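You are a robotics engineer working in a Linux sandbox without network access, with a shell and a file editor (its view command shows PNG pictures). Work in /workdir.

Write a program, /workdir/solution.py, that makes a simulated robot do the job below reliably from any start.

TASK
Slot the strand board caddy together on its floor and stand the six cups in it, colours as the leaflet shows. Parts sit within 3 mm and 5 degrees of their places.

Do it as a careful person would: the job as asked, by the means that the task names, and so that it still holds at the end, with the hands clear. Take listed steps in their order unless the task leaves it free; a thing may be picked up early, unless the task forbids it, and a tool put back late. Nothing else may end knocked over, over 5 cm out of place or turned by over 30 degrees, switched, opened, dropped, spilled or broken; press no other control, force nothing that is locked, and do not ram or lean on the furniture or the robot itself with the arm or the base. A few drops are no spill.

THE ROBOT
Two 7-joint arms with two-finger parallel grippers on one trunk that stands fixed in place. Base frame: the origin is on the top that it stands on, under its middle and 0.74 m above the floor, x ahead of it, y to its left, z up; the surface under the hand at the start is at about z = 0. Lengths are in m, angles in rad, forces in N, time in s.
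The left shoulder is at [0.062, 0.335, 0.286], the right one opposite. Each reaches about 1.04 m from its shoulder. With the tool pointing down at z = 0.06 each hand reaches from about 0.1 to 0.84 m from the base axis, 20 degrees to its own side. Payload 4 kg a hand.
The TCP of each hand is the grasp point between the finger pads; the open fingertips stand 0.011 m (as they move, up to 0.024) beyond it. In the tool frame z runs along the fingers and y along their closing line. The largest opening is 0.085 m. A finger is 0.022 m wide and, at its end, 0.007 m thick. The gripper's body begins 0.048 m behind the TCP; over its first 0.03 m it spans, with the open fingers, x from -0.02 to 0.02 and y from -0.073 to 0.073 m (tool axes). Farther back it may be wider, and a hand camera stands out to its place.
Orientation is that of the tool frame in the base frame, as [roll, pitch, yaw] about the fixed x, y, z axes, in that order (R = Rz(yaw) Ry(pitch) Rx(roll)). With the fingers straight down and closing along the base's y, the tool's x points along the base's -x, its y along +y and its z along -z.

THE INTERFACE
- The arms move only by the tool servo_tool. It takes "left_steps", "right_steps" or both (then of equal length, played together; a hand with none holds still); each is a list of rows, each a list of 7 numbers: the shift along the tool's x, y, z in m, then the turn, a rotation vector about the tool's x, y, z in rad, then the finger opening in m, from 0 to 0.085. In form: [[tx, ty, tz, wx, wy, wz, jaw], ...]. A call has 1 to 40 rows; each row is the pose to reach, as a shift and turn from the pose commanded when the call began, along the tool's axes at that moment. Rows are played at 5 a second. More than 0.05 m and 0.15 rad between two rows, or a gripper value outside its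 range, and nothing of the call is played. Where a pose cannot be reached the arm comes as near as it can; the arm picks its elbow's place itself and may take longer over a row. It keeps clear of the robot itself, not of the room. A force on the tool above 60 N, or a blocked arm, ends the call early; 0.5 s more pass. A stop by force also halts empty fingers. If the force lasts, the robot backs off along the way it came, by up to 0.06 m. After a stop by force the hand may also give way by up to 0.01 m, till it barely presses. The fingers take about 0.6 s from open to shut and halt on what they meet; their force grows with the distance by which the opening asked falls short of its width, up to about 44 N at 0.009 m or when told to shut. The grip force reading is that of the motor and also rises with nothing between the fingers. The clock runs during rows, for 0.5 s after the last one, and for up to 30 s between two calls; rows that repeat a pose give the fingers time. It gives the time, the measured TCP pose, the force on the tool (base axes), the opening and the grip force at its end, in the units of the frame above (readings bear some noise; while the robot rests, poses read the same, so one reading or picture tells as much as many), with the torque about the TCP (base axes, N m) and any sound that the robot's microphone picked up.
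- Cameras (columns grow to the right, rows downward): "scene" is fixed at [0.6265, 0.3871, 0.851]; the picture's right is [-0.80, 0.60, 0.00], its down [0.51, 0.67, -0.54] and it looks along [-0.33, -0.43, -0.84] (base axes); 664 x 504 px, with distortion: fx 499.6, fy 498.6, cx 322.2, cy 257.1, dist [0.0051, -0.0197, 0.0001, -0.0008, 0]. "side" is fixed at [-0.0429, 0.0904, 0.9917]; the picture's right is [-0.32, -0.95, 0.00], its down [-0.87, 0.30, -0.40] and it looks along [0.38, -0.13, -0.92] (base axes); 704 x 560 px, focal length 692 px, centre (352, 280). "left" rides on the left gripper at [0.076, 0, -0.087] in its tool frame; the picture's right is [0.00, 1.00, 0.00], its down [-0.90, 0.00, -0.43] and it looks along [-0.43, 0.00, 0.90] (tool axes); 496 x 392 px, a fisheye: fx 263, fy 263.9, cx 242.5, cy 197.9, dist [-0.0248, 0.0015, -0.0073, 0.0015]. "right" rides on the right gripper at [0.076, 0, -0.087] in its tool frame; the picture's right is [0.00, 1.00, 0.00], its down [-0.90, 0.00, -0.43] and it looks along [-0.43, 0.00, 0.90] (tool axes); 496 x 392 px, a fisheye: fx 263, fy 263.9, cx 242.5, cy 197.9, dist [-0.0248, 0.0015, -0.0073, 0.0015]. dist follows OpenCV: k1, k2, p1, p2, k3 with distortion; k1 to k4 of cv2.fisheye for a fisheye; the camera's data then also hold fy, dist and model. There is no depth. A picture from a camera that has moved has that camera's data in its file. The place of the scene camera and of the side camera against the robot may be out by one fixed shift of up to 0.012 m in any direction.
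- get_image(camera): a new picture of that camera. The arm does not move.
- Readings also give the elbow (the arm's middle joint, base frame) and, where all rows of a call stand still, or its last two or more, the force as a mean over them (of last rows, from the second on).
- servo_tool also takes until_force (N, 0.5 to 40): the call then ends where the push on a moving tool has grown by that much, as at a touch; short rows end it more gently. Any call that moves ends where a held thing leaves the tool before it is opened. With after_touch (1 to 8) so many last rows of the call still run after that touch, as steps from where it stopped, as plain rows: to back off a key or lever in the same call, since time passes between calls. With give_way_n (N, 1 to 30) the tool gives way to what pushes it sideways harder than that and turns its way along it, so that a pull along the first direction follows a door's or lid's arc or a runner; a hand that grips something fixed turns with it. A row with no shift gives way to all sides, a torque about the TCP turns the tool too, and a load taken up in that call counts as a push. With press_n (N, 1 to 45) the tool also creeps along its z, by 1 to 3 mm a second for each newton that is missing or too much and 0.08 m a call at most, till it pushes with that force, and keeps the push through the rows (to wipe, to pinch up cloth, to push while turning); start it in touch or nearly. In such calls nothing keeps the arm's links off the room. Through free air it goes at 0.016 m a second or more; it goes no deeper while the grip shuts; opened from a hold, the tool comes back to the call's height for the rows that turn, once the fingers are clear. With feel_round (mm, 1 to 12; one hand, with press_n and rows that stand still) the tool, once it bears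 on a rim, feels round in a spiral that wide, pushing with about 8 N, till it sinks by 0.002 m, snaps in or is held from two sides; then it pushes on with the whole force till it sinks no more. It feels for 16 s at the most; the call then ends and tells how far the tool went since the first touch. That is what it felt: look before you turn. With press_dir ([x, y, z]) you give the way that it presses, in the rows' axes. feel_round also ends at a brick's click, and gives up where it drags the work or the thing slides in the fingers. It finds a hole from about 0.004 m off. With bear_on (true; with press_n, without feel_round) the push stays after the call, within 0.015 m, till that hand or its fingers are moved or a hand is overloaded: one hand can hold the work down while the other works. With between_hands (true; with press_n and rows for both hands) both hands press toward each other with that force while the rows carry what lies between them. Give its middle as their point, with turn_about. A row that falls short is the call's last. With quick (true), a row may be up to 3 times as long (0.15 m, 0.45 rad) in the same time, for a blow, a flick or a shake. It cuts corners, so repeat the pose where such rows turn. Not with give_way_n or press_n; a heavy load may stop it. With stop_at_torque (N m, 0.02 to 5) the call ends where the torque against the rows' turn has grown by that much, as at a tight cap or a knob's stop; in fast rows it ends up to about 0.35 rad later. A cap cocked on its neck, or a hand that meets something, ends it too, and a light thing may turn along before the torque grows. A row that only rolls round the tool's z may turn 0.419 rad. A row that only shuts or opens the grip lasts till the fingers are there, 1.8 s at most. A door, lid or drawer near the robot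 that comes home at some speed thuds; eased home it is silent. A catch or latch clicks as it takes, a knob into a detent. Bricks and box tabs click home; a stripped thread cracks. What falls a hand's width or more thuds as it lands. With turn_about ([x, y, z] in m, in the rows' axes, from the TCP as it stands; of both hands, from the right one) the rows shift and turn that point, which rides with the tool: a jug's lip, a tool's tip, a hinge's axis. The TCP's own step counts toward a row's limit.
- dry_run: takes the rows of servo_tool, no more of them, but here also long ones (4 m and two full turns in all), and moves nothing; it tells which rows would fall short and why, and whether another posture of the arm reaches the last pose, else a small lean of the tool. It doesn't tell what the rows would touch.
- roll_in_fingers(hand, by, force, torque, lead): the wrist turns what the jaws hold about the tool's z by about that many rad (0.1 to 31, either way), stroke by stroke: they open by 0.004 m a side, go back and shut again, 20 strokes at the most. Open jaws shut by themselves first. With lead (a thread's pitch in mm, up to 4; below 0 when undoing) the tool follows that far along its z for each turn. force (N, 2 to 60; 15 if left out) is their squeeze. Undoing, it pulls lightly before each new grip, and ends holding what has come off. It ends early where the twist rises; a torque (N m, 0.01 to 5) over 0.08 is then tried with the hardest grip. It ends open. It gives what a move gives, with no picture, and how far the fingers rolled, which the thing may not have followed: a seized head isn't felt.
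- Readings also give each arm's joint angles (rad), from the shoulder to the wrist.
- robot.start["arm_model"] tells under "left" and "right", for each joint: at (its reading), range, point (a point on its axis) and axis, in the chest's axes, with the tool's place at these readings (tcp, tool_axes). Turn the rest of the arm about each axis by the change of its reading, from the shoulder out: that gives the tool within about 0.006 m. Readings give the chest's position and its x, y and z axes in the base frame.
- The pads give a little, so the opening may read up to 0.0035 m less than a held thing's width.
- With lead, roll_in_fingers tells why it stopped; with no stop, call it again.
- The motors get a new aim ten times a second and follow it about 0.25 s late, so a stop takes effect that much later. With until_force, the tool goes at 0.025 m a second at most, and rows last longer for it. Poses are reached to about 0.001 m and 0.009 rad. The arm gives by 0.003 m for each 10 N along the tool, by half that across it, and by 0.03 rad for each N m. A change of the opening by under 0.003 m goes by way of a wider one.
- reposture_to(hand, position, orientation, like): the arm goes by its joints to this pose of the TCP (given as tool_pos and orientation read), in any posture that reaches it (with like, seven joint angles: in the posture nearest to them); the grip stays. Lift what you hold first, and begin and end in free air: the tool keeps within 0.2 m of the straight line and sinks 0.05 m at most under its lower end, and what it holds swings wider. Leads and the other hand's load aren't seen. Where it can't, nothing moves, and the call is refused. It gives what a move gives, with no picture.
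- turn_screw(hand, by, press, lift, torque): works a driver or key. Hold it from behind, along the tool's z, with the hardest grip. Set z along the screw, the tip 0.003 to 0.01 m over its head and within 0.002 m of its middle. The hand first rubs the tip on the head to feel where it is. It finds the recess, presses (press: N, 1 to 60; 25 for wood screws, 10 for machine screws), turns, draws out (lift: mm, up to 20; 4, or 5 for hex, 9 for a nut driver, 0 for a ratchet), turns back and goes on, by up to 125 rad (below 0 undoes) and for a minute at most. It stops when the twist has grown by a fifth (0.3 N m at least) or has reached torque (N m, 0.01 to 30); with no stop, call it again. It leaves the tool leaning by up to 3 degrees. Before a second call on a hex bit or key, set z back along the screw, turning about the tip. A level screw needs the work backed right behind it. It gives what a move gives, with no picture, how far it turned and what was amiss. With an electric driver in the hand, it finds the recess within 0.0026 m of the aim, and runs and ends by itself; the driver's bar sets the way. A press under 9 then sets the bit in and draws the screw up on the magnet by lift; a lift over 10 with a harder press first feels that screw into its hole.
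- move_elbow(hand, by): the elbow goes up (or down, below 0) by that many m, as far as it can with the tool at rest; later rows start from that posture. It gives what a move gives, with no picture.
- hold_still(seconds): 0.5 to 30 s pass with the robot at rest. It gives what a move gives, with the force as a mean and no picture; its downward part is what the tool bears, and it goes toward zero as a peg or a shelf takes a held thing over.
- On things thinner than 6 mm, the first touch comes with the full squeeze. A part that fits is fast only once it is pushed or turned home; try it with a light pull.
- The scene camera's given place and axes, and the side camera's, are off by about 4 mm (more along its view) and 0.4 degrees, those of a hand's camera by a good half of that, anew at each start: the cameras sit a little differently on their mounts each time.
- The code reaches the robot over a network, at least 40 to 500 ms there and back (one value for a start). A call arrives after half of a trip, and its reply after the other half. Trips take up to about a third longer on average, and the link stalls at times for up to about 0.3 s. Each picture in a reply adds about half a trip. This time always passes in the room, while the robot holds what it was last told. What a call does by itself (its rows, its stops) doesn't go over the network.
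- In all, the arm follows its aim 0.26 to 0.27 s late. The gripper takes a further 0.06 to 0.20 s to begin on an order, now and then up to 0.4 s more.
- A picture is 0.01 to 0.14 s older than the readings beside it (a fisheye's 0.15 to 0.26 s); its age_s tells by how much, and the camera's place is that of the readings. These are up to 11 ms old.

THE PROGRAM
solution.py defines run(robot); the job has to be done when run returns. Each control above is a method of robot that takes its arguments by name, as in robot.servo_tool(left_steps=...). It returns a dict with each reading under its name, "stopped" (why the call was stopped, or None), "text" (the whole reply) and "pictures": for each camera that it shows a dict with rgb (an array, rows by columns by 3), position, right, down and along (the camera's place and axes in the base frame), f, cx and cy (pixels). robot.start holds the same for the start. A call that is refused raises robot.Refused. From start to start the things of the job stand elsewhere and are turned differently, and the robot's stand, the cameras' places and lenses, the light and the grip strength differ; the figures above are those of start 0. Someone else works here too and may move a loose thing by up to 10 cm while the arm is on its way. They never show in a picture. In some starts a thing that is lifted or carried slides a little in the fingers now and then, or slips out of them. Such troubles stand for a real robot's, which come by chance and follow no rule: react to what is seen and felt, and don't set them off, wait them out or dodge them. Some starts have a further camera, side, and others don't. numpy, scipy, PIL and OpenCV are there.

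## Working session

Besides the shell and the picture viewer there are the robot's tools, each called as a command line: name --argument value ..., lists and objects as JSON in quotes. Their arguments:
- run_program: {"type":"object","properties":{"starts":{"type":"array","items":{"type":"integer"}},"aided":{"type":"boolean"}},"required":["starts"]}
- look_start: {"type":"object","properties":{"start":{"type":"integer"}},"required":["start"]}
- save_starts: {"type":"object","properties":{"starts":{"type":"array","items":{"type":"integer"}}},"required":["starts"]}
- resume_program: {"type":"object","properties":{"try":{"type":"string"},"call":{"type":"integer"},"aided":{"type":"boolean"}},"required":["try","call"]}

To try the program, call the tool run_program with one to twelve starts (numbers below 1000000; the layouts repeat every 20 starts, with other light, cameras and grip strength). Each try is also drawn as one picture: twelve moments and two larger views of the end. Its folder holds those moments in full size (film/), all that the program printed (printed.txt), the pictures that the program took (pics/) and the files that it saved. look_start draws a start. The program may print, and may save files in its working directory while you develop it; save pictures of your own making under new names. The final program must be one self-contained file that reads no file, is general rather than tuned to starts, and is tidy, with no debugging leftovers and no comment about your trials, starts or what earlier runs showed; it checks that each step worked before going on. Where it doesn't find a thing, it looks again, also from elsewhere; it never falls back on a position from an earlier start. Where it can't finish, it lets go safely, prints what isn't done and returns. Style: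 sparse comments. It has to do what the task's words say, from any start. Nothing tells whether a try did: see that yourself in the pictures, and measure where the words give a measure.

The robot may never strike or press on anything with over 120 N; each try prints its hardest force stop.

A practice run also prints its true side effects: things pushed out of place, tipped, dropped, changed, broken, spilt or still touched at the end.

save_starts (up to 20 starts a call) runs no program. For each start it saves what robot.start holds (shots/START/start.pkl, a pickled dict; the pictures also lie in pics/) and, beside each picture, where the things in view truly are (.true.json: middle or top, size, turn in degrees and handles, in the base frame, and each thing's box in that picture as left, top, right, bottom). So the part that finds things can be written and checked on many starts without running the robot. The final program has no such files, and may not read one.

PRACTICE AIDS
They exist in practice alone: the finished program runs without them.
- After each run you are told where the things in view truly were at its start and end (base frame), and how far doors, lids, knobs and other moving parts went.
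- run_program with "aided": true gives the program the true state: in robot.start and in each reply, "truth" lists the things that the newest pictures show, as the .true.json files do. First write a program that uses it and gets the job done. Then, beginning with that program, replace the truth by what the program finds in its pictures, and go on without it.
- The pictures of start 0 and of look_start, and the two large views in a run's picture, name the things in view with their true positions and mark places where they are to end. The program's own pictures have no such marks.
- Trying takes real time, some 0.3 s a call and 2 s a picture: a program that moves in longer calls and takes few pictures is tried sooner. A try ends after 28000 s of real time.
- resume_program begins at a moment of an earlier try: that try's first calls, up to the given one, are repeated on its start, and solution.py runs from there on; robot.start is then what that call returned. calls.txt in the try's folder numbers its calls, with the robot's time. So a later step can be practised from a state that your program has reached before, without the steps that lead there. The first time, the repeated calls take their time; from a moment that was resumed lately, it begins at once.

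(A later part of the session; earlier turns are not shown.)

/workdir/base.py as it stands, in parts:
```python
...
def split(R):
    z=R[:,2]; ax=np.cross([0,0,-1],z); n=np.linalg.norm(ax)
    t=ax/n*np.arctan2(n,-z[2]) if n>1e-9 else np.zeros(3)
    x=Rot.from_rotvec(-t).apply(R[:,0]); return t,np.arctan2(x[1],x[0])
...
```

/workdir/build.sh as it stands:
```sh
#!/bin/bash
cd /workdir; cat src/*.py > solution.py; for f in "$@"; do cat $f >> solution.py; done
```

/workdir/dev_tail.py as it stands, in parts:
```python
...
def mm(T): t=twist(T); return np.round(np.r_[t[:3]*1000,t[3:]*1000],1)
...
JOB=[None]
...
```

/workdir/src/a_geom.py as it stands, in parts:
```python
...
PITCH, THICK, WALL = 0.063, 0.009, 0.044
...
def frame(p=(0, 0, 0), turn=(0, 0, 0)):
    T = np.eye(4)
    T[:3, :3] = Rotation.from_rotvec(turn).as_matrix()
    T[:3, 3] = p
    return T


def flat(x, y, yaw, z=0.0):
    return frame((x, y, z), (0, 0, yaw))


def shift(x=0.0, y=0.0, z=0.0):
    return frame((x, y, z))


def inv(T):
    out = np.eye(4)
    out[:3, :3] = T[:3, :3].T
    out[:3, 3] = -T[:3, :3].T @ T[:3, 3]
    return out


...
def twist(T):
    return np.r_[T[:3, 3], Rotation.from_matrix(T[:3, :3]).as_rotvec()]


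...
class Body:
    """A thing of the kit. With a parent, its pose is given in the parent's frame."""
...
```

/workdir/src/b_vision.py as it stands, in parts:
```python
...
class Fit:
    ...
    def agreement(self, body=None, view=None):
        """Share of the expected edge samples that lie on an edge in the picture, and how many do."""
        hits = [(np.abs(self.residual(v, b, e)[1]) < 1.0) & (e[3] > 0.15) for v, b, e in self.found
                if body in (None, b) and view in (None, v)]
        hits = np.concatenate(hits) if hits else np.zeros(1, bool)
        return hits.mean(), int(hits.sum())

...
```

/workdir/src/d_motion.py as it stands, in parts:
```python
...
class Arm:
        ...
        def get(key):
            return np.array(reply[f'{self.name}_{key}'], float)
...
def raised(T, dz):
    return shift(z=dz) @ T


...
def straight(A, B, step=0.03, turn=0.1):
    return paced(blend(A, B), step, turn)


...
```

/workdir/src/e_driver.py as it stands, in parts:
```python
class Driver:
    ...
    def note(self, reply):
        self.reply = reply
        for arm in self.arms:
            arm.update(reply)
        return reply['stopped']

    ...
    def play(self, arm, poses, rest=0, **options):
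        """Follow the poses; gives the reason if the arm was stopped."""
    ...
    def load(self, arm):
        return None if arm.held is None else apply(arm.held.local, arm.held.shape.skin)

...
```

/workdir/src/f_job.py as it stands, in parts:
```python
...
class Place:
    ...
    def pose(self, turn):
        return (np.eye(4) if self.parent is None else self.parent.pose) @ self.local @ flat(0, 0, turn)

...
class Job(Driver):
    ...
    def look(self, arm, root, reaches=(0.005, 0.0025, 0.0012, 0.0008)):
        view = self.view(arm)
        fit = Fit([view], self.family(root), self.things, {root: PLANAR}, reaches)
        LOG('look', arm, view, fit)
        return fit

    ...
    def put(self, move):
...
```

```bash
cd /workdir; grep -v -E '^(left|right)_|^$|elbow|   got' runs/009_start8/log.txt | cut -c1-150 | sed -n '110,330p' | grep -v -E 'look#|snap#' | sed -e 's/ \+/ /g' | cut -c1-130
```

```text
 floor [2.7 1.2 0. 0. 0. 2.6] sd [0.05 0.06 0. 0. 0. 0.63] ag 0.99 150
lef
319 == left handle board [ 2.1 0. 123.8 3130.3 -0. -266.7] to [ 0. -108.] 0.0
 rack [ 0.5 -0.3 0. 0. 0. -3.3] sd [0.08 0.04 0. 0. 0. 0.61] ag 0.88 273
 rack [ 0. -0.3 0. 0. 0. 0.2] sd [0.09 0.04 0. 0. 0. 0.63] ag 0.86 236
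329 down err [0.9 0.8 0. 1.7 4. 0.6] aim [-0. 0. -0.] F [ 0.1 -0.2 0.6] M [ 0.01 0.01 -0.03] op 22.2 
331 shut err [ 0.9 0.6 -0.2 1.7 4. 0.6] aim [-0. 0. -0.] F [-0.2 -0.2 -1.5] M [-0.07 -0.15 -0.03] op 8.8 
335 lifted err [ 0.7 -0.7 2.7 -3.3 4. 1.6] aim [0. 0. 0.] F [0.2 0. 0.8] M [-0.05 -0.01 0.03] op 8.8 
 rack [-0.6 -0. 0. 0. 0. -0.3] sd [0.09 0.06 0. 0. 0. 0.95] ag 1.00 244
342 above err [ -3. 0.5 -19.6 -3.4 4. 1.3] aim [ -3.4 0. -19.7] F [ 0.3 -0.3 0.9] M [-0.01 0.01 0.02] op 8.8 
344 in err [ -2.7 1.3 -16. -3.4 4. 1.3] aim [ -2.7 0. -15.9] F [-0.2 -0.7 -0.5] M [ 0.04 0.04 -0.03] op 8.8 stopped in row 5 (left
 rack [-0.2 0.2 0. 0. 0. -1. ] sd [0.09 0.06 0. 0. 0. 0.95] ag 1.00 211
348 above err [ -2.3 1.2 -19. -3.5 4. 0.3] aim [ -3.3 0. -18.9] F [ 0.2 -0.6 0.9] M [-0.01 -0.01 -0.02] op 8.8 
349 in err [ -1.8 1.1 -16.1 -3.5 4. 0.3] aim [ -2.7 0. -16. ] F [-1. 0.7 -1.1] M [-0.01 -0.06 -0.09] op 8.8 stopped in row 5 (left
 rack [-0.1 -0.2 0. 0. 0. 0.6] sd [0.09 0.06 0. 0. 0. 1. ] ag 1.00 210
353 above err [ -2.9 -0.5 -18.6 -3.4 4. 0.9] aim [ -3.3 -1.3 -18.9] F [ 0.1 -0.7 2.1] M [-0.02 -0.01 -0.01] op 8.8 
356 in err [ 0.7 -0.7 -0.1 -3.4 3. 0.9] aim [-0. -1.3 -0. ] F [-0.5 -0.1 0.2] M [-0.01 -0.07 0.01] op 8.8 stopped in row 11 (left 
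 rack [-0. 0.2 0. 0. 0. 1.1] sd [0.08 0.04 0. 0. 0. 0.68] ag 1.00 279
361 == left cross board [ -0. -0. 44.3 0. 3141.6 0. ] to [31.5 0. ] 0.0
 rack [ 1. 0. 0. 0. 0. -0.2] sd [0.08 0.04 0. 0. 0. 0.66] ag 1.00 159
 rack [-0.2 0.2 0. 0. 0. -0. ] sd [0.08 0.04 0. 0. 0. 0.79] ag 1.00 111
377 down err [-0.6 -1.2 -0. 2.6 -5. 0.3] aim [ 0. 0. -0.] F [ 0.8 -0.1 -0.2] M [0.01 0.03 0.02] op 22.4 
379 shut err [-0.6 -1.1 -0.2 2.6 -5. 0.3] aim [ 0. 0. -0.] F [ 0.3 -0.1 -0.4] M [-0.01 0.07 0.01] op 9.0 
383 lifted err [-0.5 -0.9 0.6 2.6 -5. 0.3] aim [0. 0. 0.] F [-0.3 0.3 0. ] M [ 0.03 -0.01 -0. ] op 9.0 
 floor [ 0. -0.6 0. 0. 0. -1.4] sd [0.06 0.06 0. 0. 0. 0.62] ag 0.98 127
392 above err [ -1.1 1.6 -49.2 -3.6 -4. 3. ] aim [ 0. 0. -48.] F [0.6 0.5 1.4] M [-0.02 -0.01 0.01] op 9.0 
396 in err [ -0.8 1.5 -21.8 -3.6 -2. 3. ] aim [ 0. 0. -21.9] F [ 0.4 0.4 -1.2] M [-0.05 0.06 0.02] op 9.0 stopped in row 15 (left 
 floor [-0.3 1.2 0. 0. 0. -0.1] sd [0.06 0.05 0. 0. 0. 0.59] ag 0.36 43
400 above err [ -0.8 1.8 -23.9 -3.6 -0. 2.9] aim [ 0. 0. -24.8] F [ 2.4 -0.4 0.9] M [ 0. 0.04 -0.04] op 9.0 
401 in err [ -1. 1.2 -21.7 -5.6 4. 5.9] aim [ 0. 0. -21.7] F [ 0.6 -0.6 -1.1] M [0. 0.06 0.06] op 9.0 stopped in row 5 (left hand)
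 floor [0.2 1.4 0. 0. 0. 4.4] sd [0.06 0.05 0. 0. 0. 0.65] ag 0.40 48
405 above err [ -1.8 2.6 -25.5 -5.6 5. 9.3] aim [ 0. 1.3 -24.7] F [ 1.9 -0.7 0.7] M [-0.02 0.11 0.02] op 9.0 
407 in err [ -1. 3.2 -22.3 -6.6 -2. 2.3] aim [ 0. 1.3 -22.3] F [ 0.8 0.4 -1.7] M [-0.03 -0.01 0.03] op 9.2 stopped in row 6 (left 
 floor [-0. 0.7 0. 0. 0. 4.9] sd [0.06 0.05 0. 0. 0. 0.67] ag 0.38 45
412 above err [ -1.2 -0.6 -24. -6.6 2. 5.2] aim [ -0. -1.3 -25.3] F [ 2. 0.9 -0.4] M [-0.01 0.1 0.01] op 9.2 
415 in err [-1.3 0.2 -0.1 -6.6 -0. 5.2] aim [-0. -1.3 -0.1] F [ 0.7 0.2 -0.6] M [0. 0.08 0.02] op 8.8 stopped in row 13 (left hand
 floor [ 0. -0.3 0. 0. 0. 2.8] sd [0.05 0.06 0. 0. 0. 0.6 ] ag 0.99 131
420 == left cross board [ -0. -0. 44.3 0. 3141.6 0. ] to [94.5 0. ] 0.0
 rack [-0.2 0.1 0. 0. 0. -0.6] sd [0.1 0.05 0. 0. 0. 0.8 ] ag 0.98 160
 rack [ 0.1 -0.1 0. 0. 0. 0.4] sd [0.1 0.05 0. 0. 0. 0.8 ] ag 1.00 128
433 down err [-0.3 -1.8 1. -0.6 -2. 2.1] aim [ 0. 0. -0.] F [0.2 0.3 0.2] M [ 0.04 0. -0. ] op 21.7 
435 shut err [-0.5 -1.5 0.7 -0.6 -2. 2.1] aim [ 0. 0. -0.] F [-0.8 0.4 -0.2] M [-0.01 -0.04 -0. ] op 8.7 
438 lifted err [-1.3 -0.6 0.9 -0.6 -2. 2.1] aim [0. 0. 0.] F [1. 0.1 0.6] M [ 0. -0.03 -0.03] op 8.7 
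 floor [-0.2 -0.1 0. 0. 0. -0.3] sd [0.06 0.06 0. 0. 0. 0.73] ag 0.99 114
448 above err [ -1.1 1.7 -48.8 -3.6 -4. 2.7] aim [ 0. 0. -48.] F [-0.9 0.2 0.8] M [0. 0.02 0.01] op 8.7 
452 in err [ -1.3 1.7 -21. -3.6 -5. 2.7] aim [ 0. 0. -21.] F [-0.3 0.6 -0.7] M [-0.03 -0.01 0.01] op 8.7 stopped in row 15 (left h
 floor [0.2 0.2 0. 0. 0. 0.7] sd [0.07 0.05 0. 0. 0. 0.78] ag 0.98 98
456 above err [ -1.3 0.9 -24.2 -3.6 -4. 3.3] aim [ -0. 0. -24.] F [-0.8 -0.1 0.8] M [0.04 0.03 0.04] op 8.7 
458 in err [ -1.2 0.7 -19.6 -1.6 -4. 1.3] aim [ -0. 0. -19.6] F [ 1.2 -2.1 -0.4] M [ 0.06 0.02 -0.1 ] op 8.7 stopped in row 5 (lef
 floor [-0.3 0.2 0. 0. 0. -3.1] sd [0.07 0.06 0. 0. 0. 0.81] ag 0.95 100
462 above err [ -1.3 3.2 -22.5 -3.6 -4. 0.3] aim [ -0. 1.3 -22.6] F [-0.3 -0.1 0. ] M [-0.01 0.01 0. ] op 8.7 
463 in err [ -1.3 3.2 -20.9 -3.6 3. -1.7] aim [ -0. 1.3 -20.9] F [ 0. 0.2 -0.2] M [-0.01 0.07 -0.01] op 8.7 stopped in row 4 (left
 floor [-0.2 -0. 0. 0. 0. 2.3] sd [0.07 0.05 0. 0. 0. 0.73] ag 0.99 102
468 above err [ -1. 0.1 -24.5 -3.6 3. 0.6] aim [ 0. -1.3 -23.9] F [-1.1 -0.1 0.2] M [-0.01 0.04 -0.01] op 8.7 
471 in err [-1.6 -0.2 0.7 -3.6 3. 0.6] aim [ 0. -1.3 0.7] F [ 0.9 0.1 -0.8] M [ 0.01 0.05 -0.02] op 8.7 stopped in row 14 (left ha
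 floor [-0. -0.1 0. 0. 0. 1.3] sd [0.06 0.05 0. 0. 0. 0.64] ag 1.00 115
476 == left handle board [ 2.1 0. 123.8 3130.3 -0. -266.7] to [0. 0.] 3.1
 rack [-0.6 -0.2 0. 0. 0. 0.8] sd [0.09 0.05 0. 0. 0. 0.69] ag 1.00 308
 rack [ 0.2 -0. 0. 0. 0. 0.4] sd [0.1 0.05 0. 0. 0. 0.85] ag 1.00 253
489 down err [ 0.6 1.1 1.4 -2.5 6. 6.6] aim [-0. 0. -0.] F [ 0.7 -0. -0.3] M [-0.04 0.01 -0.01] op 22.5 
491 shut err [ 0.5 1. 1.3 -0.8 6. 4.7] aim [-0. 0. -0.] F [-0.4 -0.3 -0.3] M [-0. 0.14 0.02] op 8.5 
495 lifted err [-0.3 1. 0.2 -2.5 6. 6.6] aim [0. 0. 0.] F [-0.4 0.1 1. ] M [-0. 0.02 0.02] op 8.5 
 floor [-0. 0.1 0. 0. 0. -0.2] sd [0.06 0.05 0. 0. 0. 0.59] ag 0.99 154
502 above err [ -7.5 1.8 -48.8 -1.4 8. 0.9] aim [ -8.1 0. -47.3] F [-0.6 1.4 1.4] M [ 0.02 -0. 0.02] op 8.5 
508 in err [1.5 1.3 1.3 1.7 6. 0.9] aim [0.8 0. 4.9] F [ 1. -0.6 -2.6] M [ 0.02 -0.14 -0.02] op 8.5 
 floor [-0.1 0.5 0. 0. 0. 0.8] sd [0.06 0.05 0. 0. 0. 0.63] ag 0.97 142
513 == left yellow cup [ -0. -0. 67.8 0. 3141.6 0. ] to [ 0. 31.5] 1.6
 yellow cup [-0. 0.4 0. 0. 0. -1.5] sd [0.11 0.11 0. 0. 0. 6.6 ] ag 0.96 86
 yellow cup [-0.2 0.1 0. 0. 0. 10. ] sd [0.08 0.09 0. 0. 0. 5.75] ag 0.74 102
528 down err [-2.3 0.3 -1.4 -3.6 -2. 3.3] aim [ 0. 0. -0.] F [-0.5 0.3 0.6] M [ 0.03 -0. -0. ] op 66.0 
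530 shut err [-2.3 0.3 -1.6 -3.6 -2. 3.3] aim [ 0. 0. -0.] F [ 0.2 -0.8 0.7] M [ 0.01 0.02 -0.04] op 51.1 
534 lifted err [-2.3 0.1 -0.8 -3.6 -2. 3.3] aim [0. 0. 0.] F [-0. 0.5 0.5] M [ 0.01 0.01 -0.01] op 51.1 
 floor [ 0.2 -0.3 0. 0. 0. -0.7] sd [0.04 0.04 0. 0. 0. 0.47] ag 0.97 59
544 above err [ -1.7 0.8 -48.6 -5.6 -0. 6.8] aim [ 0. 0. -48.] F [ 0.4 -0.1 0.3] M [-0.03 -0.01 0.01] op 51.1 
549 in err [-2.4 1.4 -1.5 -3.6 -0. 6.8] aim [ 0. 0. -1.4] F [-1.2 -0. -0.8] M [ 0.01 0.02 -0.05] op 51.1 stopped in row 23 (left h
 floor [-0.3 0.3 0. 0. 0. 0.1] sd [0.04 0.04 0. 0. 0. 0.48] ag 0.98 55
554 == left yellow cup [ 0. -0. 67.8 2221.4 -2221.4 -0. ] to [ 0. -31.5] 0.0
 yellow cup [-0.3 -0.8 0. 0. 0. -2.2] sd [0.12 0.11 0. 0. 0. 7.14] ag 1.00 90
 yellow cup [-0.1 -0.1 0. 0. 0. 0. ] sd [0.08 0.09 0. 0. 0. 5.43] ag 0.82 121
566 down err [-0.5 1.1 0.3 -0.6 5. 6.8] aim [ 0. 0. -0.] F [0.1 0.2 0.9] M [ 0.01 -0.02 0.01] op 65.9 
568 shut err [-0.3 1. 0. -1.6 5. 6.8] aim [ 0. 0. -0.] F [ 0.5 -0.2 0. ] M [-0.01 0.03 -0. ] op 51.4 
572 lifted err [-0.4 1. -1.1 -1.6 5. 6.8] aim [0. 0. 0.] F [-0.3 -0.5 0.9] M [0.02 0. 0. ] op 51.4 
 floor [ 0.3 -0.1 0. 0. 0. 0.6] sd [0.07 0.05 0. 0. 0. 0.61] ag 1.00 170
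581 above err [ -2.4 1.5 -46.8 -5.6 -4. 5.6] aim [ 0. 0. -48.] F [ 0.3 -0. 0.3] M [-0.01 -0.01 0.03] op 51.4 
586 in err [-1.7 2.3 -0.2 -5.6 -4. 5.6] aim [ 0. 0. -0.2] F [ 0.6 0.1 -1.4] M [0.04 0.01 0.01] op 51.4 stopped in row 23 (left han
 floor [-0.2 -0. 0. 0. 0. -1.2] sd [0.07 0.05 0. 0. 0. 0.54] ag 1.00 170
592 == left blue cup [ -0. 25. 72.2 0. 3141. -60.9] to [-63. 31.5] 1.6
 blue cup [-0.7 1. 0. 0. 0. -4.4] sd [0.15 0.12 0. 0. 0. 6.46] ag 0.82 91
 blue cup [ 0.9 -0.8 0. 0. 0. -10.2] sd [ 0.24 0.14 0. 0. 0. 11.56] ag 0.62 69
605 down err [-1.4 0.4 0.1 -6.2 2. 0.6] aim [ 0. 0. -0.] F [-0.3 0.4 0.3] M [-0.02 0.02 -0. ] op 13.4 
606 shut err [-1.7 0.7 -0.1 -6.2 2. 0.6] aim [ 0. 0. -0.] F [-0.9 -0.5 -0.1] M [ 0.01 -0.01 -0.01] op 2.9 
610 lifted err [ 9.2 -3.7 -0.4 -6.2 2. 0.6] aim [11.4 -3.7 0.1] F [ 0.6 -0.2 0.3] M [-0.02 -0. 0.02] op 2.9 
 floor [ 0. 0.4 0. 0. 0. -0.3] sd [0.06 0.05 0. 0. 0. 0.62] ag 0.98 96
620 above err [ -1.7 -1.2 -48.7 -2.2 -1.9 3.1] aim [ 0. -1.9 -48. ] F [-0.4 -0. -0.6] M [-0.03 0.02 -0.02] op 2.9 
625 in err [-1.9 2.1 -0.1 -2.2 0.1 3.1] aim [ 0. -0. -0.1] F [ 0.1 0.6 -0.4] M [-0.03 0.05 -0.02] op 2.9 stopped in row 24 (left h
 floor [ 0.2 -0.1 0. 0. 0. 0.3] sd [0.06 0.04 0. 0. 0. 0.57] ag 0.97 107
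646 == right red cup [ -0. 25. 72.2 0. 3141. -60.9] to [-63. -31.5] 1.6
 red cup [ 0. 0.6 0. 0. 0. -3.3] sd [0.14 0.12 0. 0. 0. 6.84] ag 0.83 92
 red cup [ 0.7 -0.7 0. 0. 0. 10. ] sd [0.18 0.11 0. 0. 0. 7.27] ag 0.72 89
657 down err [-0.3 0.5 1.4 -2.2 1.9 -1.7] aim [ 0. 0. -0.] F [ 0.5 0.4 -0.1] M [ 0.01 0.04 -0.02] op 14.4 
659 shut err [-0.2 0.6 1.1 -2.2 1.9 -1.7] aim [ 0. 0. -0.] F [-0.1 -0. 0.4] M [-0.05 -0.02 0. ] op 2.8 
663 lifted err [-0.3 -0.7 0.8 -2.2 1.9 -1.7] aim [0. 0. 0.] F [-0.1 0. -0. ] M [ 0. 0.01 -0.02] op 2.8 
 floor [-0.1 0.1 0. 0. 0. 1.7] sd [0.08 0.06 0. 0. 0. 0.71] ag 0.97 194
674 above err [ -1. -2.3 -46. -0.2 0. 0.1] aim [ 0. -1.9 -48. ] F [-0.3 0.1 1. ] M [-0.01 0.02 0.05] op 2.8 
679 in err [-0.7 -1.4 1. -0.2 0. 0.1] aim [0. 0. 0.9] F [ 0.7 -0.3 -0.7] M [-0.01 0. 0.01] op 2.8 stopped in row 23 (right hand): 
 floor [0. 0.3 0. 0. 0. 0.3] sd [0.08 0.05 0. 0. 0. 0.63] ag 0.99 195
684 == right red cup [ 25. -0. 72.2 2201.9 -2201.9 -42.7] to [63. 31.5] 0.0
 red cup [0. 0. 0. 0. 0. 5.6] sd [0.11 0.14 0. 0. 0. 7.58] ag 0.96 107
 red cup [ -0.1 0.5 0. 0. 0. -13.7] sd [0.13 0.19 0. 0. 0. 8.77] ag 0.86 83
696 down err [-1.2 -0.8 -0.2 -2.8 -0. 0.7] aim [ 0. 0. -0.] F [0. 0.1 0.6] M [ 0.01 -0.01 0.04] op 14.3 
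698 shut err [-1.1 -0.8 -0.3 -2.8 2. 0.8] aim [ 0. 0. -0.] F [ 0.5 0.9 -0.4] M [-0.01 -0. 0.02] op 2.8 
702 lifted err [-0.5 -0.4 0.1 -2.8 2. 0.8] aim [0. 0. 0.] F [1. 0.5 0.4] M [ 0. 0.01 -0.03] op 2.8 
 floor [ 0.1 -0.7 0. 0. 0. 0.4] sd [0.06 0.04 0. 0. 0. 0.57] ag 0.97 94
712 above err [ 0. -0. -47. -2.8 -5.9 -1.4] aim [ -0. 1.9 -48. ] F [0.3 1.3 0.9] M [-0.01 0.04 -0.02] op 2.8 
717 in err [-0.6 -1. -0.7 -2.8 -2. -0.2] aim [ 0. 0. -0.7] F [ 0.7 -0.6 -0.9] M [ 0.03 0.04 -0.02] op 2.8 stopped in row 23 (right
 floor [ 0. 0.1 0. 0. 0. -1.2] sd [0.05 0.03 0. 0. 0. 0.57] ag 0.96 95
722 == right blue cup [ -0. -25. 72.2 0. 3141. 60.9] to [ 63. -31.5] 1.6
 blue cup [-0. -0.6 0. 0. 0. -0.7] sd [0.14 0.11 0. 0. 0. 7. ] ag 0.90 100
 blue cup [ 0.6 0.7 0. 0. 0. -0.5] sd [0.22 0.1 0. 0. 0. 9.7 ] ag 0.68 66
734 down err [-1.5 -0.2 -1.2 -1.8 -0.2 4.7] aim [ 0. 0. -0.] F [ 0.2 0.1 -0.2] M [-0.01 0. 0. ] op 14.1 
736 shut err [-1.5 -0.3 -1.3 -1.8 -0.2 4.7] aim [ 0. 0. -0.] F [ 0.1 0.6 -0.1] M [0.02 0.04 0.01] op 3.0 
740 lifted err [-2. -0.5 -0.8 -1.8 -0.2 4.7] aim [ 0. -0. 0.] F [-0.2 -0.6 0.2] M [ 0. 0.02 -0.01] op 3.0 
 floor [ 0.1 -0.2 0. 0. 0. 0.6] sd [0.09 0.06 0. 0. 0. 0.78] ag 0.99 192
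750 above err [ -0.7 0.4 -48. 2.2 -2.1 3.1] aim [ 0. 1.9 -48. ] F [ 0.3 -0.9 1.5] M [-0. 0. -0.02] op 3.0 
755 in err [-0.5 -0.8 -1.3 2.2 -2.1 3.1] aim [ 0. 0. -1.2] F [ 0.1 -0.1 0.7] M [ 0.02 0.03 -0.03] op 3.0 stopped in row 22 (right 
 floor [ 0.1 0.1 0. 0. 0. -0.7] sd [0.07 0.05 0. 0. 0. 0.59] ag 0.99 192
```

View /workdir/runs/009_start8/film.png

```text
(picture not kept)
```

```bash
cd /workdir; sed -n '40,110p' runs/009_start8/calls.txt | cut -c1-110 | awk 'NR%1==0' | grep -E ' (8[5-9]|9[0-9]|16[0-9]|20[0-9]|21[0-9])\.' | head -40; head -3 runs/009_start8/calls.txt | cut -c1-200; cat x2.py | head -40
```

```text
40 95.7 s get_image
41 97.5 s servo_tool
66 163.7 s servo_tool
67 163.9 s get_image
68 166.5 s servo_tool
69 168.5 s servo_tool
87 205.5 s servo_tool
88 205.7 s get_image
89 208.3 s servo_tool
90 212.2 s servo_tool
91 214.2 s servo_tool
92 214.4 s get_image
93 216.2 s servo_tool
94 219.8 s servo_tool
1 2.6 s servo_tool
2 5.1 s servo_tool
3 10.6 s servo_tool

def run(robot):
    job=restore('side1',robot); arm=job.arms[1]; board=arm.held
    board.local=inv(next(board_grips('side'))[0]@flat(0,0,np.pi)) if False else board.local
    grip=[g for g,c in board_grips('side') if c==0][1]
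    print(mm(board.local@grip))
    board.local=inv(grip)
    place=shift(0,-PITCH,0)
    for dy,dw in [(0,0),(0.5,0),(1,0),(1.5,0),(2,0),(3,0),(-0.5,0),(-1,0),(-1.5,0),(-2,0),(-3,0),(0,10),(0,20),(0,30),(0,-10),(0,-20),(0,-30)]:
        v=job.view(arm); f=Fit([v],[job.floor],job.things,{job.floor:PLANAR},(0.004,0.002,0.001,0.0008))
        put=job.floor.pose@place@grip
        off=put@frame((0,dy/1000,0),(0,0,dw/1000))
        job.play(arm,straight(arm.aim,raised(off,0.0125),0.004),rest=2)
        e0=mm(inv(put)@arm.pose)
        s=job.play(arm,straight(arm.aim,raised(off,0.007),0.001),rest=2)
        e1=mm(inv(put)@arm.pose); R=arm.pose[:3,:3]
        print(dy,dw,'floor moved',mm(inv(f.origin[job.floor])@job.floor.local)[[0,1,5]],'before',e0,'after',e1,'F',np.round(R.T@arm.force,1),'M',np.round(R.T@arm.moment,2))
        job.play(arm,straight(arm.aim,raised(off,0.025),0.005),rest=2)
```

```bash
cd /workdir; cat > x4.py <<'EOF'

class Mini(Driver):
    def __init__(s,robot):
        s.robot=robot; st=_pk.load(open('/workdir/shots/8/start.pkl','rb'))
        s.arms=[Arm(n,st) for n in('left','right')]; s.note(robot.start)
        for a in s.arms: a.aim=a.pose
def run(robot):
    j=Mini(robot); JOB[0]=j; arm=j.arms[1]; arm.jaw=0.0
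    seat=arm.pose@inv(frame(np.array([-0.8,0.1,-48.7])/1000,np.array([-5.6,-2,-1.9])/1000))
    def show(w,s=None):
        R=arm.pose[:3,:3]
        print('%.0f'%j.reply['t'],w,mm(inv(seat)@arm.pose),'F',np.round(R.T@arm.force,1),'op %.1f'%(arm.opening*1000),(s or '')[:170])
    def above(off):
        goal=raised(seat@frame((off[0]/1000,off[1]/1000,0),(0,0,off[2]/1000)),0.048)
        arm.aim=arm.pose
        j.play(arm,straight(arm.aim,raised(arm.aim,0.048-(arm.pose[2,3]-seat[2,3])),0.01),rest=1)
        arm.aim=arm.pose
        j.play(arm,straight(arm.aim,goal,0.01),rest=3); arm.aim=arm.pose; show('above %s'%(off,))
    for mode in ('feel','spiral'):
      for off in [(0,1.5,0),(1.5,0,0),(1.5,1.5,0),(-2,2,10),(0,0,20),(1,-2.5,-15)]:
        above(off)
        s=j.play(arm,straight(arm.aim,raised(arm.aim,-0.053),0.0025),rest=1,until_force=7); show('   touch')
        for k in range(2):
            if arm.pose[2,3]-seat[2,3]<0.003: break
            if mode=='feel':
                s=j.play(arm,[arm.aim],rest=2,press_n=10,feel_round=4); arm.aim=arm.pose; show('   feel',str(s)+' | '+j.reply['text'].split('\n')[-1])
            else:
                a=np.arange(1,37); r=0.0035*np.minimum(a/30,1)
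                c=arm.aim
                s=j.play(arm,[c@frame((rr*np.cos(t*0.8),rr*np.sin(t*0.8),0),(0,0,4*rr*np.sin(t*1.7))) for rr,t in zip(r,a)]+[c]*3,press_n=4); arm.aim=arm.pose; show('   spiral',s)
        if arm.pose[2,3]-seat[2,3]<0.019:
            j.play(arm,straight(arm.aim,raised(arm.aim,-0.025),0.0025),rest=1,until_force=7); show('   end')
            d=twist(inv(seat)@arm.pose); seat=seat@frame((d[0],d[1],0),(0,0,d[5]))
    print(j.reply['text'][-600:])
EOF
./build.sh dev_tail.py x4.py
```

```text
(no output)
```

resume_program --try "009_start8" --call 89

```text
start 8: the program ran to its end; ended at 571 s after 68 calls; force stops 0; side effects: cd cross0 is still touched; picture: runs/010_start8/film.png
truly, at the start (base frame, m): caddy floor middle [0.386, -0.038, 0.006], turned 86.0 degrees; caddy side middle [0.241, 0.257, 0.034], turned -69.0 degrees; caddy side middle [0.342, 0.296, 0.034], turned -69.0 degrees; cross board middle [0.275, 0.27, 0.028], turned -69.0 degrees; cross board middle [0.309, 0.283, 0.028], turned -69.0 degrees; cross board middle [0.376, 0.308, 0.028], turned -69.0 degrees; cross board middle [0.41, 0.321, 0.028], turned -69.0 degrees; handle board middle [0.443, 0.334, 0.066], turned -69.0 degrees; red parts cup middle [0.534, -0.29, 0.031], turned 157.0 degrees; red parts cup middle [0.401, -0.332, 0.031], turned 61.0 degrees; yellow parts cup middle [0.2, 0.014, 0.031], turned 37.0 degrees; yellow parts cup middle [0.053, -0.17, 0.031], turned 173.0 degrees; blue parts cup middle [0.429, -0.239, 0.031], turned 151.0 degrees; blue parts cup middle [0.096, -0.03, 0.031], turned 163.0 degrees; caddy leaflet middle [0.636, 0.078, 0.133], turned -87.0 degrees; slotted board holder middle [0.342, 0.296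, 0.011], turned -69.0 degrees
truly, at the end (base frame, m): caddy floor middle [0.38, -0.063, 0.006], turned 83.0 degrees; caddy side middle [0.293, -0.037, 0.017], turned -97.0 degrees; caddy side middle [0.442, -0.071, 0.029], turned -97.0 degrees; cross board middle [0.368, -0.131, 0.059], turned 176.0 degrees; cross board middle [0.308, 0.283, 0.028], turned -69.0 degrees; cross board middle [0.376, 0.308, 0.028], turned -69.0 degrees; cross board middle [0.409, 0.321, 0.028], turned -69.0 degrees; handle board middle [0.443, 0.334, 0.066], turned -69.0 degrees; red parts cup middle [0.534, -0.29, 0.031], turned 157.0 degrees; red parts cup middle [0.401, -0.332, 0.031], turned 61.0 degrees; yellow parts cup middle [0.2, 0.014, 0.031], turned 37.0 degrees; yellow parts cup middle [0.053, -0.17, 0.031], turned 173.0 degrees; blue parts cup middle [0.429, -0.239, 0.031], turned 151.0 degrees; blue parts cup middle [0.096, -0.03, 0.031], turned 163.0 degrees; spacer sleeve middle [0.385, -0.415, 0.011], turned -90.0 degrees; spacer sleeve middle [0.33, -0.415, 0.011], turned -90.0 degrees
-20.    4.4  -1.8   0.1] F [-1.  -1.1 -0.1] op 8.8 
449    spiral [ -0.    0.9 -19.8  -0.6  -6.8   0.1] F [-0.8 -0.6  0.9] op 8.8 
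452 above (1.5, 0, 0) [  1.5  -0.2 -49.1  -0.6  -1.8   2.1] F [-0.3 -0.3  0.5] op 8.8 
456    touch [  1.3  -0.5 -26.2  -0.6  -1.8   2.1] F [ 1.  -0.8  0. ] op 9.0 
464    spiral [ -0.6  -0.6 -15.8  -4.6  -1.8   1.1] F [-2.9  0.5 -4.2] op 8.8 
473    spiral [ -1.   -0.4 -14.1  -4.6   0.1  -1.9] F [-2.9 -0.2 -4.5] op 9.3 
474    end [ -0.2  -0.4 -14.1  -3.6   0.1  -3.9] F [-2.  -0.7 -1.3] op 9.3 
478 above (1.5, 1.5, 0) [  1.6   2.  -48.2   5.4   2.1  -3. ] F [-0.3  0.6  3.8] op 9.3 
481    touch [  2.2   1.5 -29.6  10.4   0.   -6. ] F [-0.7  0.6 -0.3] op 9.3 
490    spiral [  1.4   0.6 -27.   10.4  -8.9  -4.9] F [-1.9 -0.7 -0.4] op 9.0 
498    spiral [  1.3   0.3 -25.2   8.4  -5.   -6.9] F [-2.4 -0.1  0.2] op 9.0 
502 above (-2, 2, 10) [ -1.9   1.1 -47.1  -3.6   0.2  11. ] F [0.5 0.2 0.6] op 9.0 
504    touch [  0.1   2.2 -33.1  -2.6   5.2  13. ] F [-0.3 -0.2 -0.1] op 9.1 
513    spiral [ -1.7   1.4 -23.4   1.4  -4.8   9. ] F [-1.3 -2.2  0.2] op 9.1 
521    spiral [ -2.2   1.4 -18.4  -2.6  -6.8   6.1] F [-2.3  0.5 -3.9] op 9.1 
523    end [ -2.2   1.8 -18.2  -1.6  -9.8   7.1] F [-1.2 -0.8 -0.4] op 8.7 
526 above (0, 0, 20) [  0.6  -0.7 -47.   -0.6  -1.7  17.9] F [-0.7 -0.3 -0.4] op 8.7 
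529    touch [  0.4   0.  -32.   -0.6   2.3  17.9] F [ 0.   0.1 -0.3] op 8.7 
538    spiral [ -0.7  -0.5 -22.6  -2.6  -4.7  14. ] F [-0.9  0.2 -3.1] op 8.7 
546    spiral [ -1.2   0.7 -21.7   1.5  -5.7  16. ] F [-0.2  0.4 -4.5] op 9.2 
550 above (1, -2.5, -15) [  1.   -2.3 -47.1   5.4   0.1 -10.1] F [-0.3 -1.2 -0.4] op 8.9 
553    touch [  0.5  -1.9 -24.9   5.4   0.1 -10.1] F [ 0.7 -0.4 -1. ] op 8.9 
562    spiral [  0.   -1.  -23.8   1.4   0.  -16.1] F [-0.4 -1.1 -3.3] op 9.0 
571    spiral [  0.6  -0.7 -23.3   1.4  -2.9 -12.1] F [-0.4  1.1 -3.3] op 9.0 
0.536, -0.091, 0.318, 0.918, 0.084, 1.063, -0.035]
left_elbow: [0.0321, 0.353, 0.7047]
right_tool_pos: [0.3679, -0.1316, 0.094]
right_orientation: [-3.131, 0.003, -0.068]
right_force: [-0.5, -1.1, 3.3]
right_mean force: [-0.67, -1.2, 3.53]
right_moment: [-0.09, -0.03, -0.12]
right_opening: 0.009
right_grasp_force: 29.7
right_joint angles: [0.672, 0.461, 0.15, 2.082, -0.136, 0.604, -0.496]
right_elbow: [0.2083, -0.2173, 0.6652]
right joints allow a turn about the tool's z of: [3.665, -4.887]
chest position: [0.0001, 0.0002, 0.2858]
chest axes: [[1.0, 0.0, 0.0], [0.0, 1.0, 0.0], [0.0, 0.0, 1.0]]
```

```bash
cd /workdir; head -36 runs/010_start8/printed.txt | sed -e 's/ \+/ /g' | cut -c1-330
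```

```text
206 above (0, 1.5, 0) [ -1. 1.1 -48. -5.6 -2. -1.9] F [-0.9 1.4 0.3] op 9.2 
210 touch [ 0.2 1.3 -23.9 3.4 7. -3. ] F [ 1. 0.3 -1. ] op 9.2 
214 feel [ -3.5 1.7 -18.5 4.5 21.9 -12.2] F [-0.2 0. -0.3] op 9.2 stopped in row 3 (right hand): it sank and bears again, or is held from two sides; the commanded pose is now the measured one | stopped in row 3 (right hand): it sank and
231 feel [ -3.7 1.2 -13.2 12.9 24.4 -37.3] F [-2.4 -1. -6.8] op 9.3 None | chest axes: [[1.0, 0.0, 0.0001], [0.0, 1.0, 0.0], [-0.0001, 0.0, 1.0]]
233 end [ -3.6 1.4 -13.2 11.7 22.7 -24.3] F [-1. -1.8 -1.3] op 8.9 
237 above (1.5, 0, 0) [ 1.9 -1. -48.4 5.4 1.8 2.3] F [-0. 0. 3.2] op 9.5 
240 touch [ 2.2 -1.1 -24.2 8.4 -0.2 -0.7] F [-0.2 0.6 0.8] op 9.3 
244 feel [ 1.2 -0.6 -18.6 10.4 9.8 3.2] F [ 0.7 -1.1 1.9] op 9.3 stopped in row 3 (right hand): it sank and bears again, or is held from two sides; the commanded pose is now the measured one | stopped in row 3 (right hand): it sank and
262 feel [ 1.1 3.3 -14.3 13.4 15.8 1.1] F [ 2.2 -0.2 -4.1] op 9.3 None | chest axes: [[1.0, 0.0, 0.0001], [0.0, 1.0, 0.0], [-0.0001, 0.0, 1.0]]
263 end [ -0.7 4.1 -14.5 15.4 15.9 5.1] F [0.8 0.9 1.3] op 9.3 
267 above (1.5, 1.5, 0) [ 1.5 1.2 -47.8 4.4 2.9 7.2] F [0.8 0.3 3.2] op 9.4 
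270 touch [ 2.1 1.3 -27.8 10.4 1.9 5.2] F [-0.2 0.9 0.9] op 9.3 
274 feel [ 1.4 0.3 -20.6 15.4 -3.2 0.3] F [-0.5 1.2 1.4] op 9.3 stopped in row 3 (right hand): it sank and bears again, or is held from two sides; the commanded pose is now the measured one | stopped in row 3 (right hand): it sank and
292 feel [ 2.3 -0.9 -14.4 20.4 -1.4 -12.7] F [-2.1 -0.1 -3.7] op 9.3 None | chest axes: [[1.0, 0.0, 0.0001], [0.0, 1.0, 0.0], [-0.0001, 0.0, 1.0]]
293 end [ 2.7 -0.8 -14.5 18.4 -3.3 -6.7] F [-1.5 -0.4 2. ] op 8.9 
297 above (-2, 2, 10) [ -3. 0.8 -48.1 3.4 -0.1 11.9] F [0.1 0.9 3.2] op 9.6 
301 touch [ -2.6 -0.1 -17.2 8.4 -0.1 11.9] F [-0.2 0.3 3.3] op 9.2 
318 feel [ -1. -0.4 -14. 6.4 -1.9 28. ] F [-1.8 -0.6 -4. ] op 9.2 None | chest axes: [[1.0, 0.0, 0.0], [0.0, 1.0, 0.0], [0.0, 0.0, 1.0]]
335 feel [ -1.6 -0.2 -13.1 6.3 9.1 27.8] F [ 1.5 2.5 -5.6] op 8.8 None | chest axes: [[1.0, 0.0, 0.0001], [0.0, 1.0, 0.0], [-0.0001, 0.0, 1.0]]
337 end [ -2.6 -0.5 -13.4 4.3 9.1 28.8] F [0.9 0.8 2.1] op 8.8 
340 above (0, 0, 20) [ -0.7 -0.7 -49.2 4.5 -4.7 22.2] F [ 0.1 -0.8 3.5] op 10.2 
344 touch [ -1. 1.2 -23.2 8.5 -4.7 22.2] F [-0.4 -0.7 1.6] op 9.0 
362 feel [ -3.3 -0.1 -14.2 -4.6 4.1 9.1] F [-2.5 2.2 -5.6] op 9.0 None | chest axes: [[1.0, 0.0, 0.0001], [0.0, 1.0, 0.0], [-0.0001, 0.0, 1.0]]
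379 feel [ -4.4 -0.5 -13.3 -3.6 2.1 4.1] F [-0.4 5.2 -7.4] op 9.0 None | chest axes: [[1.0, 0.0, 0.0001], [0.0, 1.0, 0.0], [-0.0001, 0.0, 1.0]]
380 end [ -4.8 -1. -13.3 1.4 2.1 4.1] F [0.5 1.3 1.7] op 9.0 
384 above (1, -2.5, -15) [ 1.2 -3.2 -47.4 4.4 -0. -9. ] F [-0.7 0.3 3.9] op 9.7 
388 touch [ 1.3 -2.4 -19.6 7.4 -4. -7.9] F [-0.7 0.2 1.2] op 9.3 
405 feel [ -0.2 0.2 -12.7 3.4 10.2 8.9] F [ 3.5 2.5 -7.3] op 9.3 None | chest axes: [[1.0, 0.0, 0.0001], [0.0, 1.0, 0.0], [-0.0001, 0.0, 1.0]]
422 feel [ -1.1 0.2 -11.4 -0.6 9.1 6.9] F [ 0. 2.4 -5.8] op 9.3 None | chest axes: [[1.0, 0.0, 0.0001], [0.0, 1.0, 0.0], [-0.0001, 0.0, 1.0]]
424 end [ -1.4 0.6 -11.5 1.4 7.2 9. ] F [1.2 1.3 1.1] op 9.3 
428 above (0, 1.5, 0) [ -0.6 1.3 -48.4 -2.6 2.2 3.1] F [-0.3 -0.4 4.8] op 9.4 
431 touch [ -0.7 1.6 -21. 3.4 -1.8 3.1] F [-1.6 1. 1. ] op 9.1 
440 spiral [ -0.4 0.8 -20. 4.4 -1.8 0.1] F [-1. -1.1 -0.1] op 8.8 
449 spiral [ -0. 0.9 -19.8 -0.6 -6.8 0.1] F [-0.8 -0.6 0.9] op 8.8 
452 above (1.5, 0, 0) [ 1.5 -0.2 -49.1 -0.6 -1.8 2.1] F [-0.3 -0.3 0.5] op 8.8 
456 touch [ 1.3 -0.5 -26.2 -0.6 -1.8 2.1] F [ 1. -0.8 0. ] op 9.0 
```

View /workdir/runs/010_start8/film.png

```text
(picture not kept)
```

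```bash
cd /workdir
cat >> dev_tail.py <<'EOF'
def revive(robot,path,number):
    """Job from a saved view of an earlier try (for resume_program)."""
    import types
    st=_pk.load(open('/workdir/shots/%d/start.pkl'%number,'rb')); d=_pk.load(open(path,'rb'))
    j=Job(types.SimpleNamespace(start=st)); j.robot=robot; JOB[0]=j; j.note(robot.start)
    for a in j.arms: a.aim=a.pose; a.mount.local=d['mount']; a.mount.fitted=True
    j.things=[Body(k,T,colour=c) for k,c,T in d['things']]
    j.floor,j.rack=j.things[1:3]; j.boards=j.things[3:10]
    for b in j.boards:
        near=np.linalg.norm(b.pose[:2,3]-j.floor.pose[:2,3])<0.11
        b.put(b.pose,j.floor if near else j.rack)
    return j
EOF
cat > x4.py <<'EOF'

def run(robot):
    j=revive(robot,'/workdir/runs/009_start8/view028.pkl',8); arm=j.active=j.arms[1]; arm.jaw=0.0
    body=max([b for b in j.boards if b.kind=='cross'],key=lambda b:b.pose[2,3])
    grip=frame((0,0,0.0443),(0,np.pi,0))@shift(0.0005,0,-0.0011)
    body.parent,body.local,arm.held=arm,inv(grip),body
    place=flat(-1.5*PITCH,0,np.pi/2)
    def seat(): return j.floor.pose@place@grip
    def show(w,s=None):
        R=arm.pose[:3,:3]; F=np.array(j.reply.get('right_mean force',arm.force))
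        print('%.0f'%j.reply['t'],w,mm(inv(seat())@arm.pose),'F',np.round(R.T@F,1),'M',np.round(R.T@arm.moment,2),'op %.1f'%(arm.opening*1000),(s or '')[:12])
    def go(goal):
        for k in range(3):
            arm.aim=arm.pose if k==0 else arm.aim
            e=twist(inv(arm.pose)@goal)
            if k and np.abs(e[:2]).max()<0.0004: break
            j.play(arm,straight(arm.aim,arm.aim@frame(e[:3],e[3:]*(np.abs(e[3:])>0.004)),0.005),rest=2)
    j.look(arm,j.floor); show('start')
    for du,dv,dw in [(0,0,0),(0,1,0),(0,1.5,0),(0,2.2,0),(0,3.5,0),(0,-1,0),(0,-1.5,0),(0,-2.2,0),(0,-3.5,0),(0,0,0),(1,0,0),(1.5,0,0),(2.2,0,0),(3.5,0,0),(0,0,0),(-1,0,0),(-1.5,0,0),(-2.2,0,0),(-3.5,0,0),(0,0,0)]:
        goal=raised(seat()@frame((du/1000,dv/1000,0),(0,0,dw/1000)),0.025)
        go(raised(seat(),0.025)); go(goal); show('above %s'%((du,dv,dw),))
        s=j.play(arm,[raised(arm.aim,-0.001*k) for k in range(1,11)],rest=1,until_force=3.5); show('     touch',s)
        if s: arm.aim=arm.pose
        j.play(arm,straight(arm.aim,raised(arm.aim,0.025-(arm.pose[2,3]-seat()[2,3])),0.003),rest=2)
        f=j.look(arm,j.floor); print('        floor moved',mm(inv(f.origin[j.floor])@j.floor.local)[[0,1,5]],'Fz %.1f'%arm.force[2],'ag %.2f'%f.agreement()[0])
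EOF
./build.sh dev_tail.py x4.py
```

```text
(no output)
```

resume_program --try "009_start8" --call 89

```text
start 8: the program ran to its end; ended at 413 s after 140 calls; force stops 0; side effects: cd cross0 is still touched; picture: runs/011_start8/film.png
truly, at the start (base frame, m): caddy floor middle [0.386, -0.038, 0.006], turned 86.0 degrees; caddy side middle [0.241, 0.257, 0.034], turned -69.0 degrees; caddy side middle [0.342, 0.296, 0.034], turned -69.0 degrees; cross board middle [0.275, 0.27, 0.028], turned -69.0 degrees; cross board middle [0.309, 0.283, 0.028], turned -69.0 degrees; cross board middle [0.376, 0.308, 0.028], turned -69.0 degrees; cross board middle [0.41, 0.321, 0.028], turned -69.0 degrees; handle board middle [0.443, 0.334, 0.066], turned -69.0 degrees; red parts cup middle [0.534, -0.29, 0.031], turned 157.0 degrees; red parts cup middle [0.401, -0.332, 0.031], turned 61.0 degrees; yellow parts cup middle [0.2, 0.014, 0.031], turned 37.0 degrees; yellow parts cup middle [0.053, -0.17, 0.031], turned 173.0 degrees; blue parts cup middle [0.429, -0.239, 0.031], turned 151.0 degrees; blue parts cup middle [0.096, -0.03, 0.031], turned 163.0 degrees; caddy leaflet middle [0.636, 0.078, 0.133], turned -87.0 degrees; slotted board holder middle [0.342, 0.296, 0.011], turned -69.0 degrees
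truly, at the end (base frame, m): caddy floor middle [0.386, -0.033, 0.006], turned 87.0 degrees; caddy side middle [0.323, -0.03, 0.029], turned -93.0 degrees; caddy side middle [0.449, -0.036, 0.029], turned -93.0 degrees; cross board middle [0.377, -0.127, 0.06], turned 177.0 degrees; cross board middle [0.308, 0.283, 0.028], turned -69.0 degrees; cross board middle [0.376, 0.308, 0.028], turned -69.0 degrees; cross board middle [0.409, 0.321, 0.028], turned -69.0 degrees; handle board middle [0.443, 0.334, 0.066], turned -69.0 degrees; red parts cup middle [0.534, -0.29, 0.031], turned 157.0 degrees; red parts cup middle [0.401, -0.332, 0.031], turned 61.0 degrees; yellow parts cup middle [0.2, 0.014, 0.031], turned 37.0 degrees; yellow parts cup middle [0.053, -0.17, 0.031], turned 173.0 degrees; blue parts cup middle [0.429, -0.239, 0.031], turned 151.0 degrees; blue parts cup middle [0.096, -0.03, 0.031], turned 163.0 degrees; spacer sleeve middle [0.385, -0.415, 0.011], turned -90.0 degrees; spacer sleeve middle [0.33, -0.415, 0.011], turned -90.0 degrees
.01] op 8.8 stopped in r
        floor moved [ 0.2 -0.2  0.8] Fz 0.0 ag 0.98
327 above (1.5, 0, 0) [  1.6   0.  -24.6  -0.6   2.   -4.5] F [-0.   0.1  0.2] M [-0.01  0.01  0.04] op 8.8 
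330      touch [  2.8   0.2 -19.6  -0.6   3.   -4.5] F [-0.3  0.3 -0.1] M [-0.04  0.07  0.05] op 8.8 stopped in r
        floor moved [-0.1  0.4 -0.6] Fz -0.2 ag 0.97
340 above (2.2, 0, 0) [  2.6  -0.1 -25.4  -0.6   1.    3.9] F [ 0.2 -0.1  0.3] M [ 0.04 -0.01  0.  ] op 8.8 
342      touch [  2.1   0.5 -14.8  -0.6   1.    3.9] F [ 0.8 -0.   1. ] M [-0.02  0.01 -0.01] op 8.8 
        floor moved [ 0.  -0.1  0.5] Fz -0.1 ag 0.97
350 above (3.5, 0, 0) [  3.5  -0.2 -25.    0.4   2.   -2.7] F [0.2 0.5 0.3] M [-0.03 -0.03  0.04] op 8.8 
353      touch [  3.6   0.3 -14.9   0.4   2.   -4.7] F [0.  0.2 0.7] M [-0.04 -0.01 -0.01] op 8.8 
        floor moved [0.4 0.1 1.9] Fz -0.7 ag 0.96
359 above (0, 0, 0) [ -0.1  -0.1 -25.5   0.4   2.   -2.8] F [-0.   0.1  0.2] M [-0.02  0.02 -0.02] op 8.8 
361      touch [ -0.    0.1 -20.7   0.4   2.   -2.8] F [-1.1  0.2 -0. ] M [ 0.01 -0.02  0.  ] op 8.8 stopped in r
        floor moved [ 0.1  0.1 -1. ] Fz -0.3 ag 0.98
368 above (-1, 0, 0) [ -1.3  -0.3 -25.    0.4   2.   -1.8] F [0.  1.  0.1] M [-0.02 -0.03  0.06] op 8.8 
370      touch [ -0.5  -0.3 -20.8   0.4   2.   -3.8] F [ 0.   0.2 -1.1] M [-0.   -0.01  0.01] op 8.8 stopped in r
        floor moved [-0.1 -0.1  0.6] Fz -0.9 ag 0.99
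375 above (-1.5, 0, 0) [ -1.2  -0.  -25.6   0.4   2.   -3.3] F [ 0.2 -0.4  0.7] M [ 0.01  0.01 -0.03] op 8.8 
377      touch [ -1.5  -0.5 -20.7   0.4   2.   -1.3] F [0.6 1.8 0.1] M [0.   0.02 0.06] op 8.8 stopped in r
        floor moved [ 0.1 -0.1  1.2] Fz 0.0 ag 0.98
385 above (-2.2, 0, 0) [ -2.5  -0.2 -25.2   0.4   2.   -2.1] F [-0.2  0.1  0.5] M [0.03 0.01 0.  ] op 8.8 
387      touch [ -2.8  -0.2 -20.8   0.4   2.   -2.1] F [-0.2  0.7  0.3] M [0. 0. 0.] op 8.8 stopped in r
        floor moved [ 0.2 -0.   0.9] Fz -1.4 ag 0.98
396 above (-3.5, 0, 0) [ -3.8  -0.3 -25.    0.4   2.    0.8] F [0.2 1.  0.3] M [-0.04  0.    0.06] op 8.8 
398      touch [ -2.7  -0.2 -20.9   0.4   2.   -1.2] F [-0.  -0.2  0.8] M [-0.01  0.03  0.01] op 8.8 stopped in r
        floor moved [-0.  -0.1  0.4] Fz 0.1 ag 0.99
409 above (0, 0, 0) [  0.4   0.1 -24.8   0.4   1.   -0.9] F [-0.1  0.1  0.3] M [ 0.03  0.03 -0.01] op 8.8 
411      touch [  0.5  -0.2 -20.8   0.4   1.   -0.9] F [-0.4  0.1 -0.7] M [-0.02  0.01 -0.02] op 8.8 stopped in r
        floor moved [ 0.2 -0.2  0.6] Fz -0.6 ag 0.98
```

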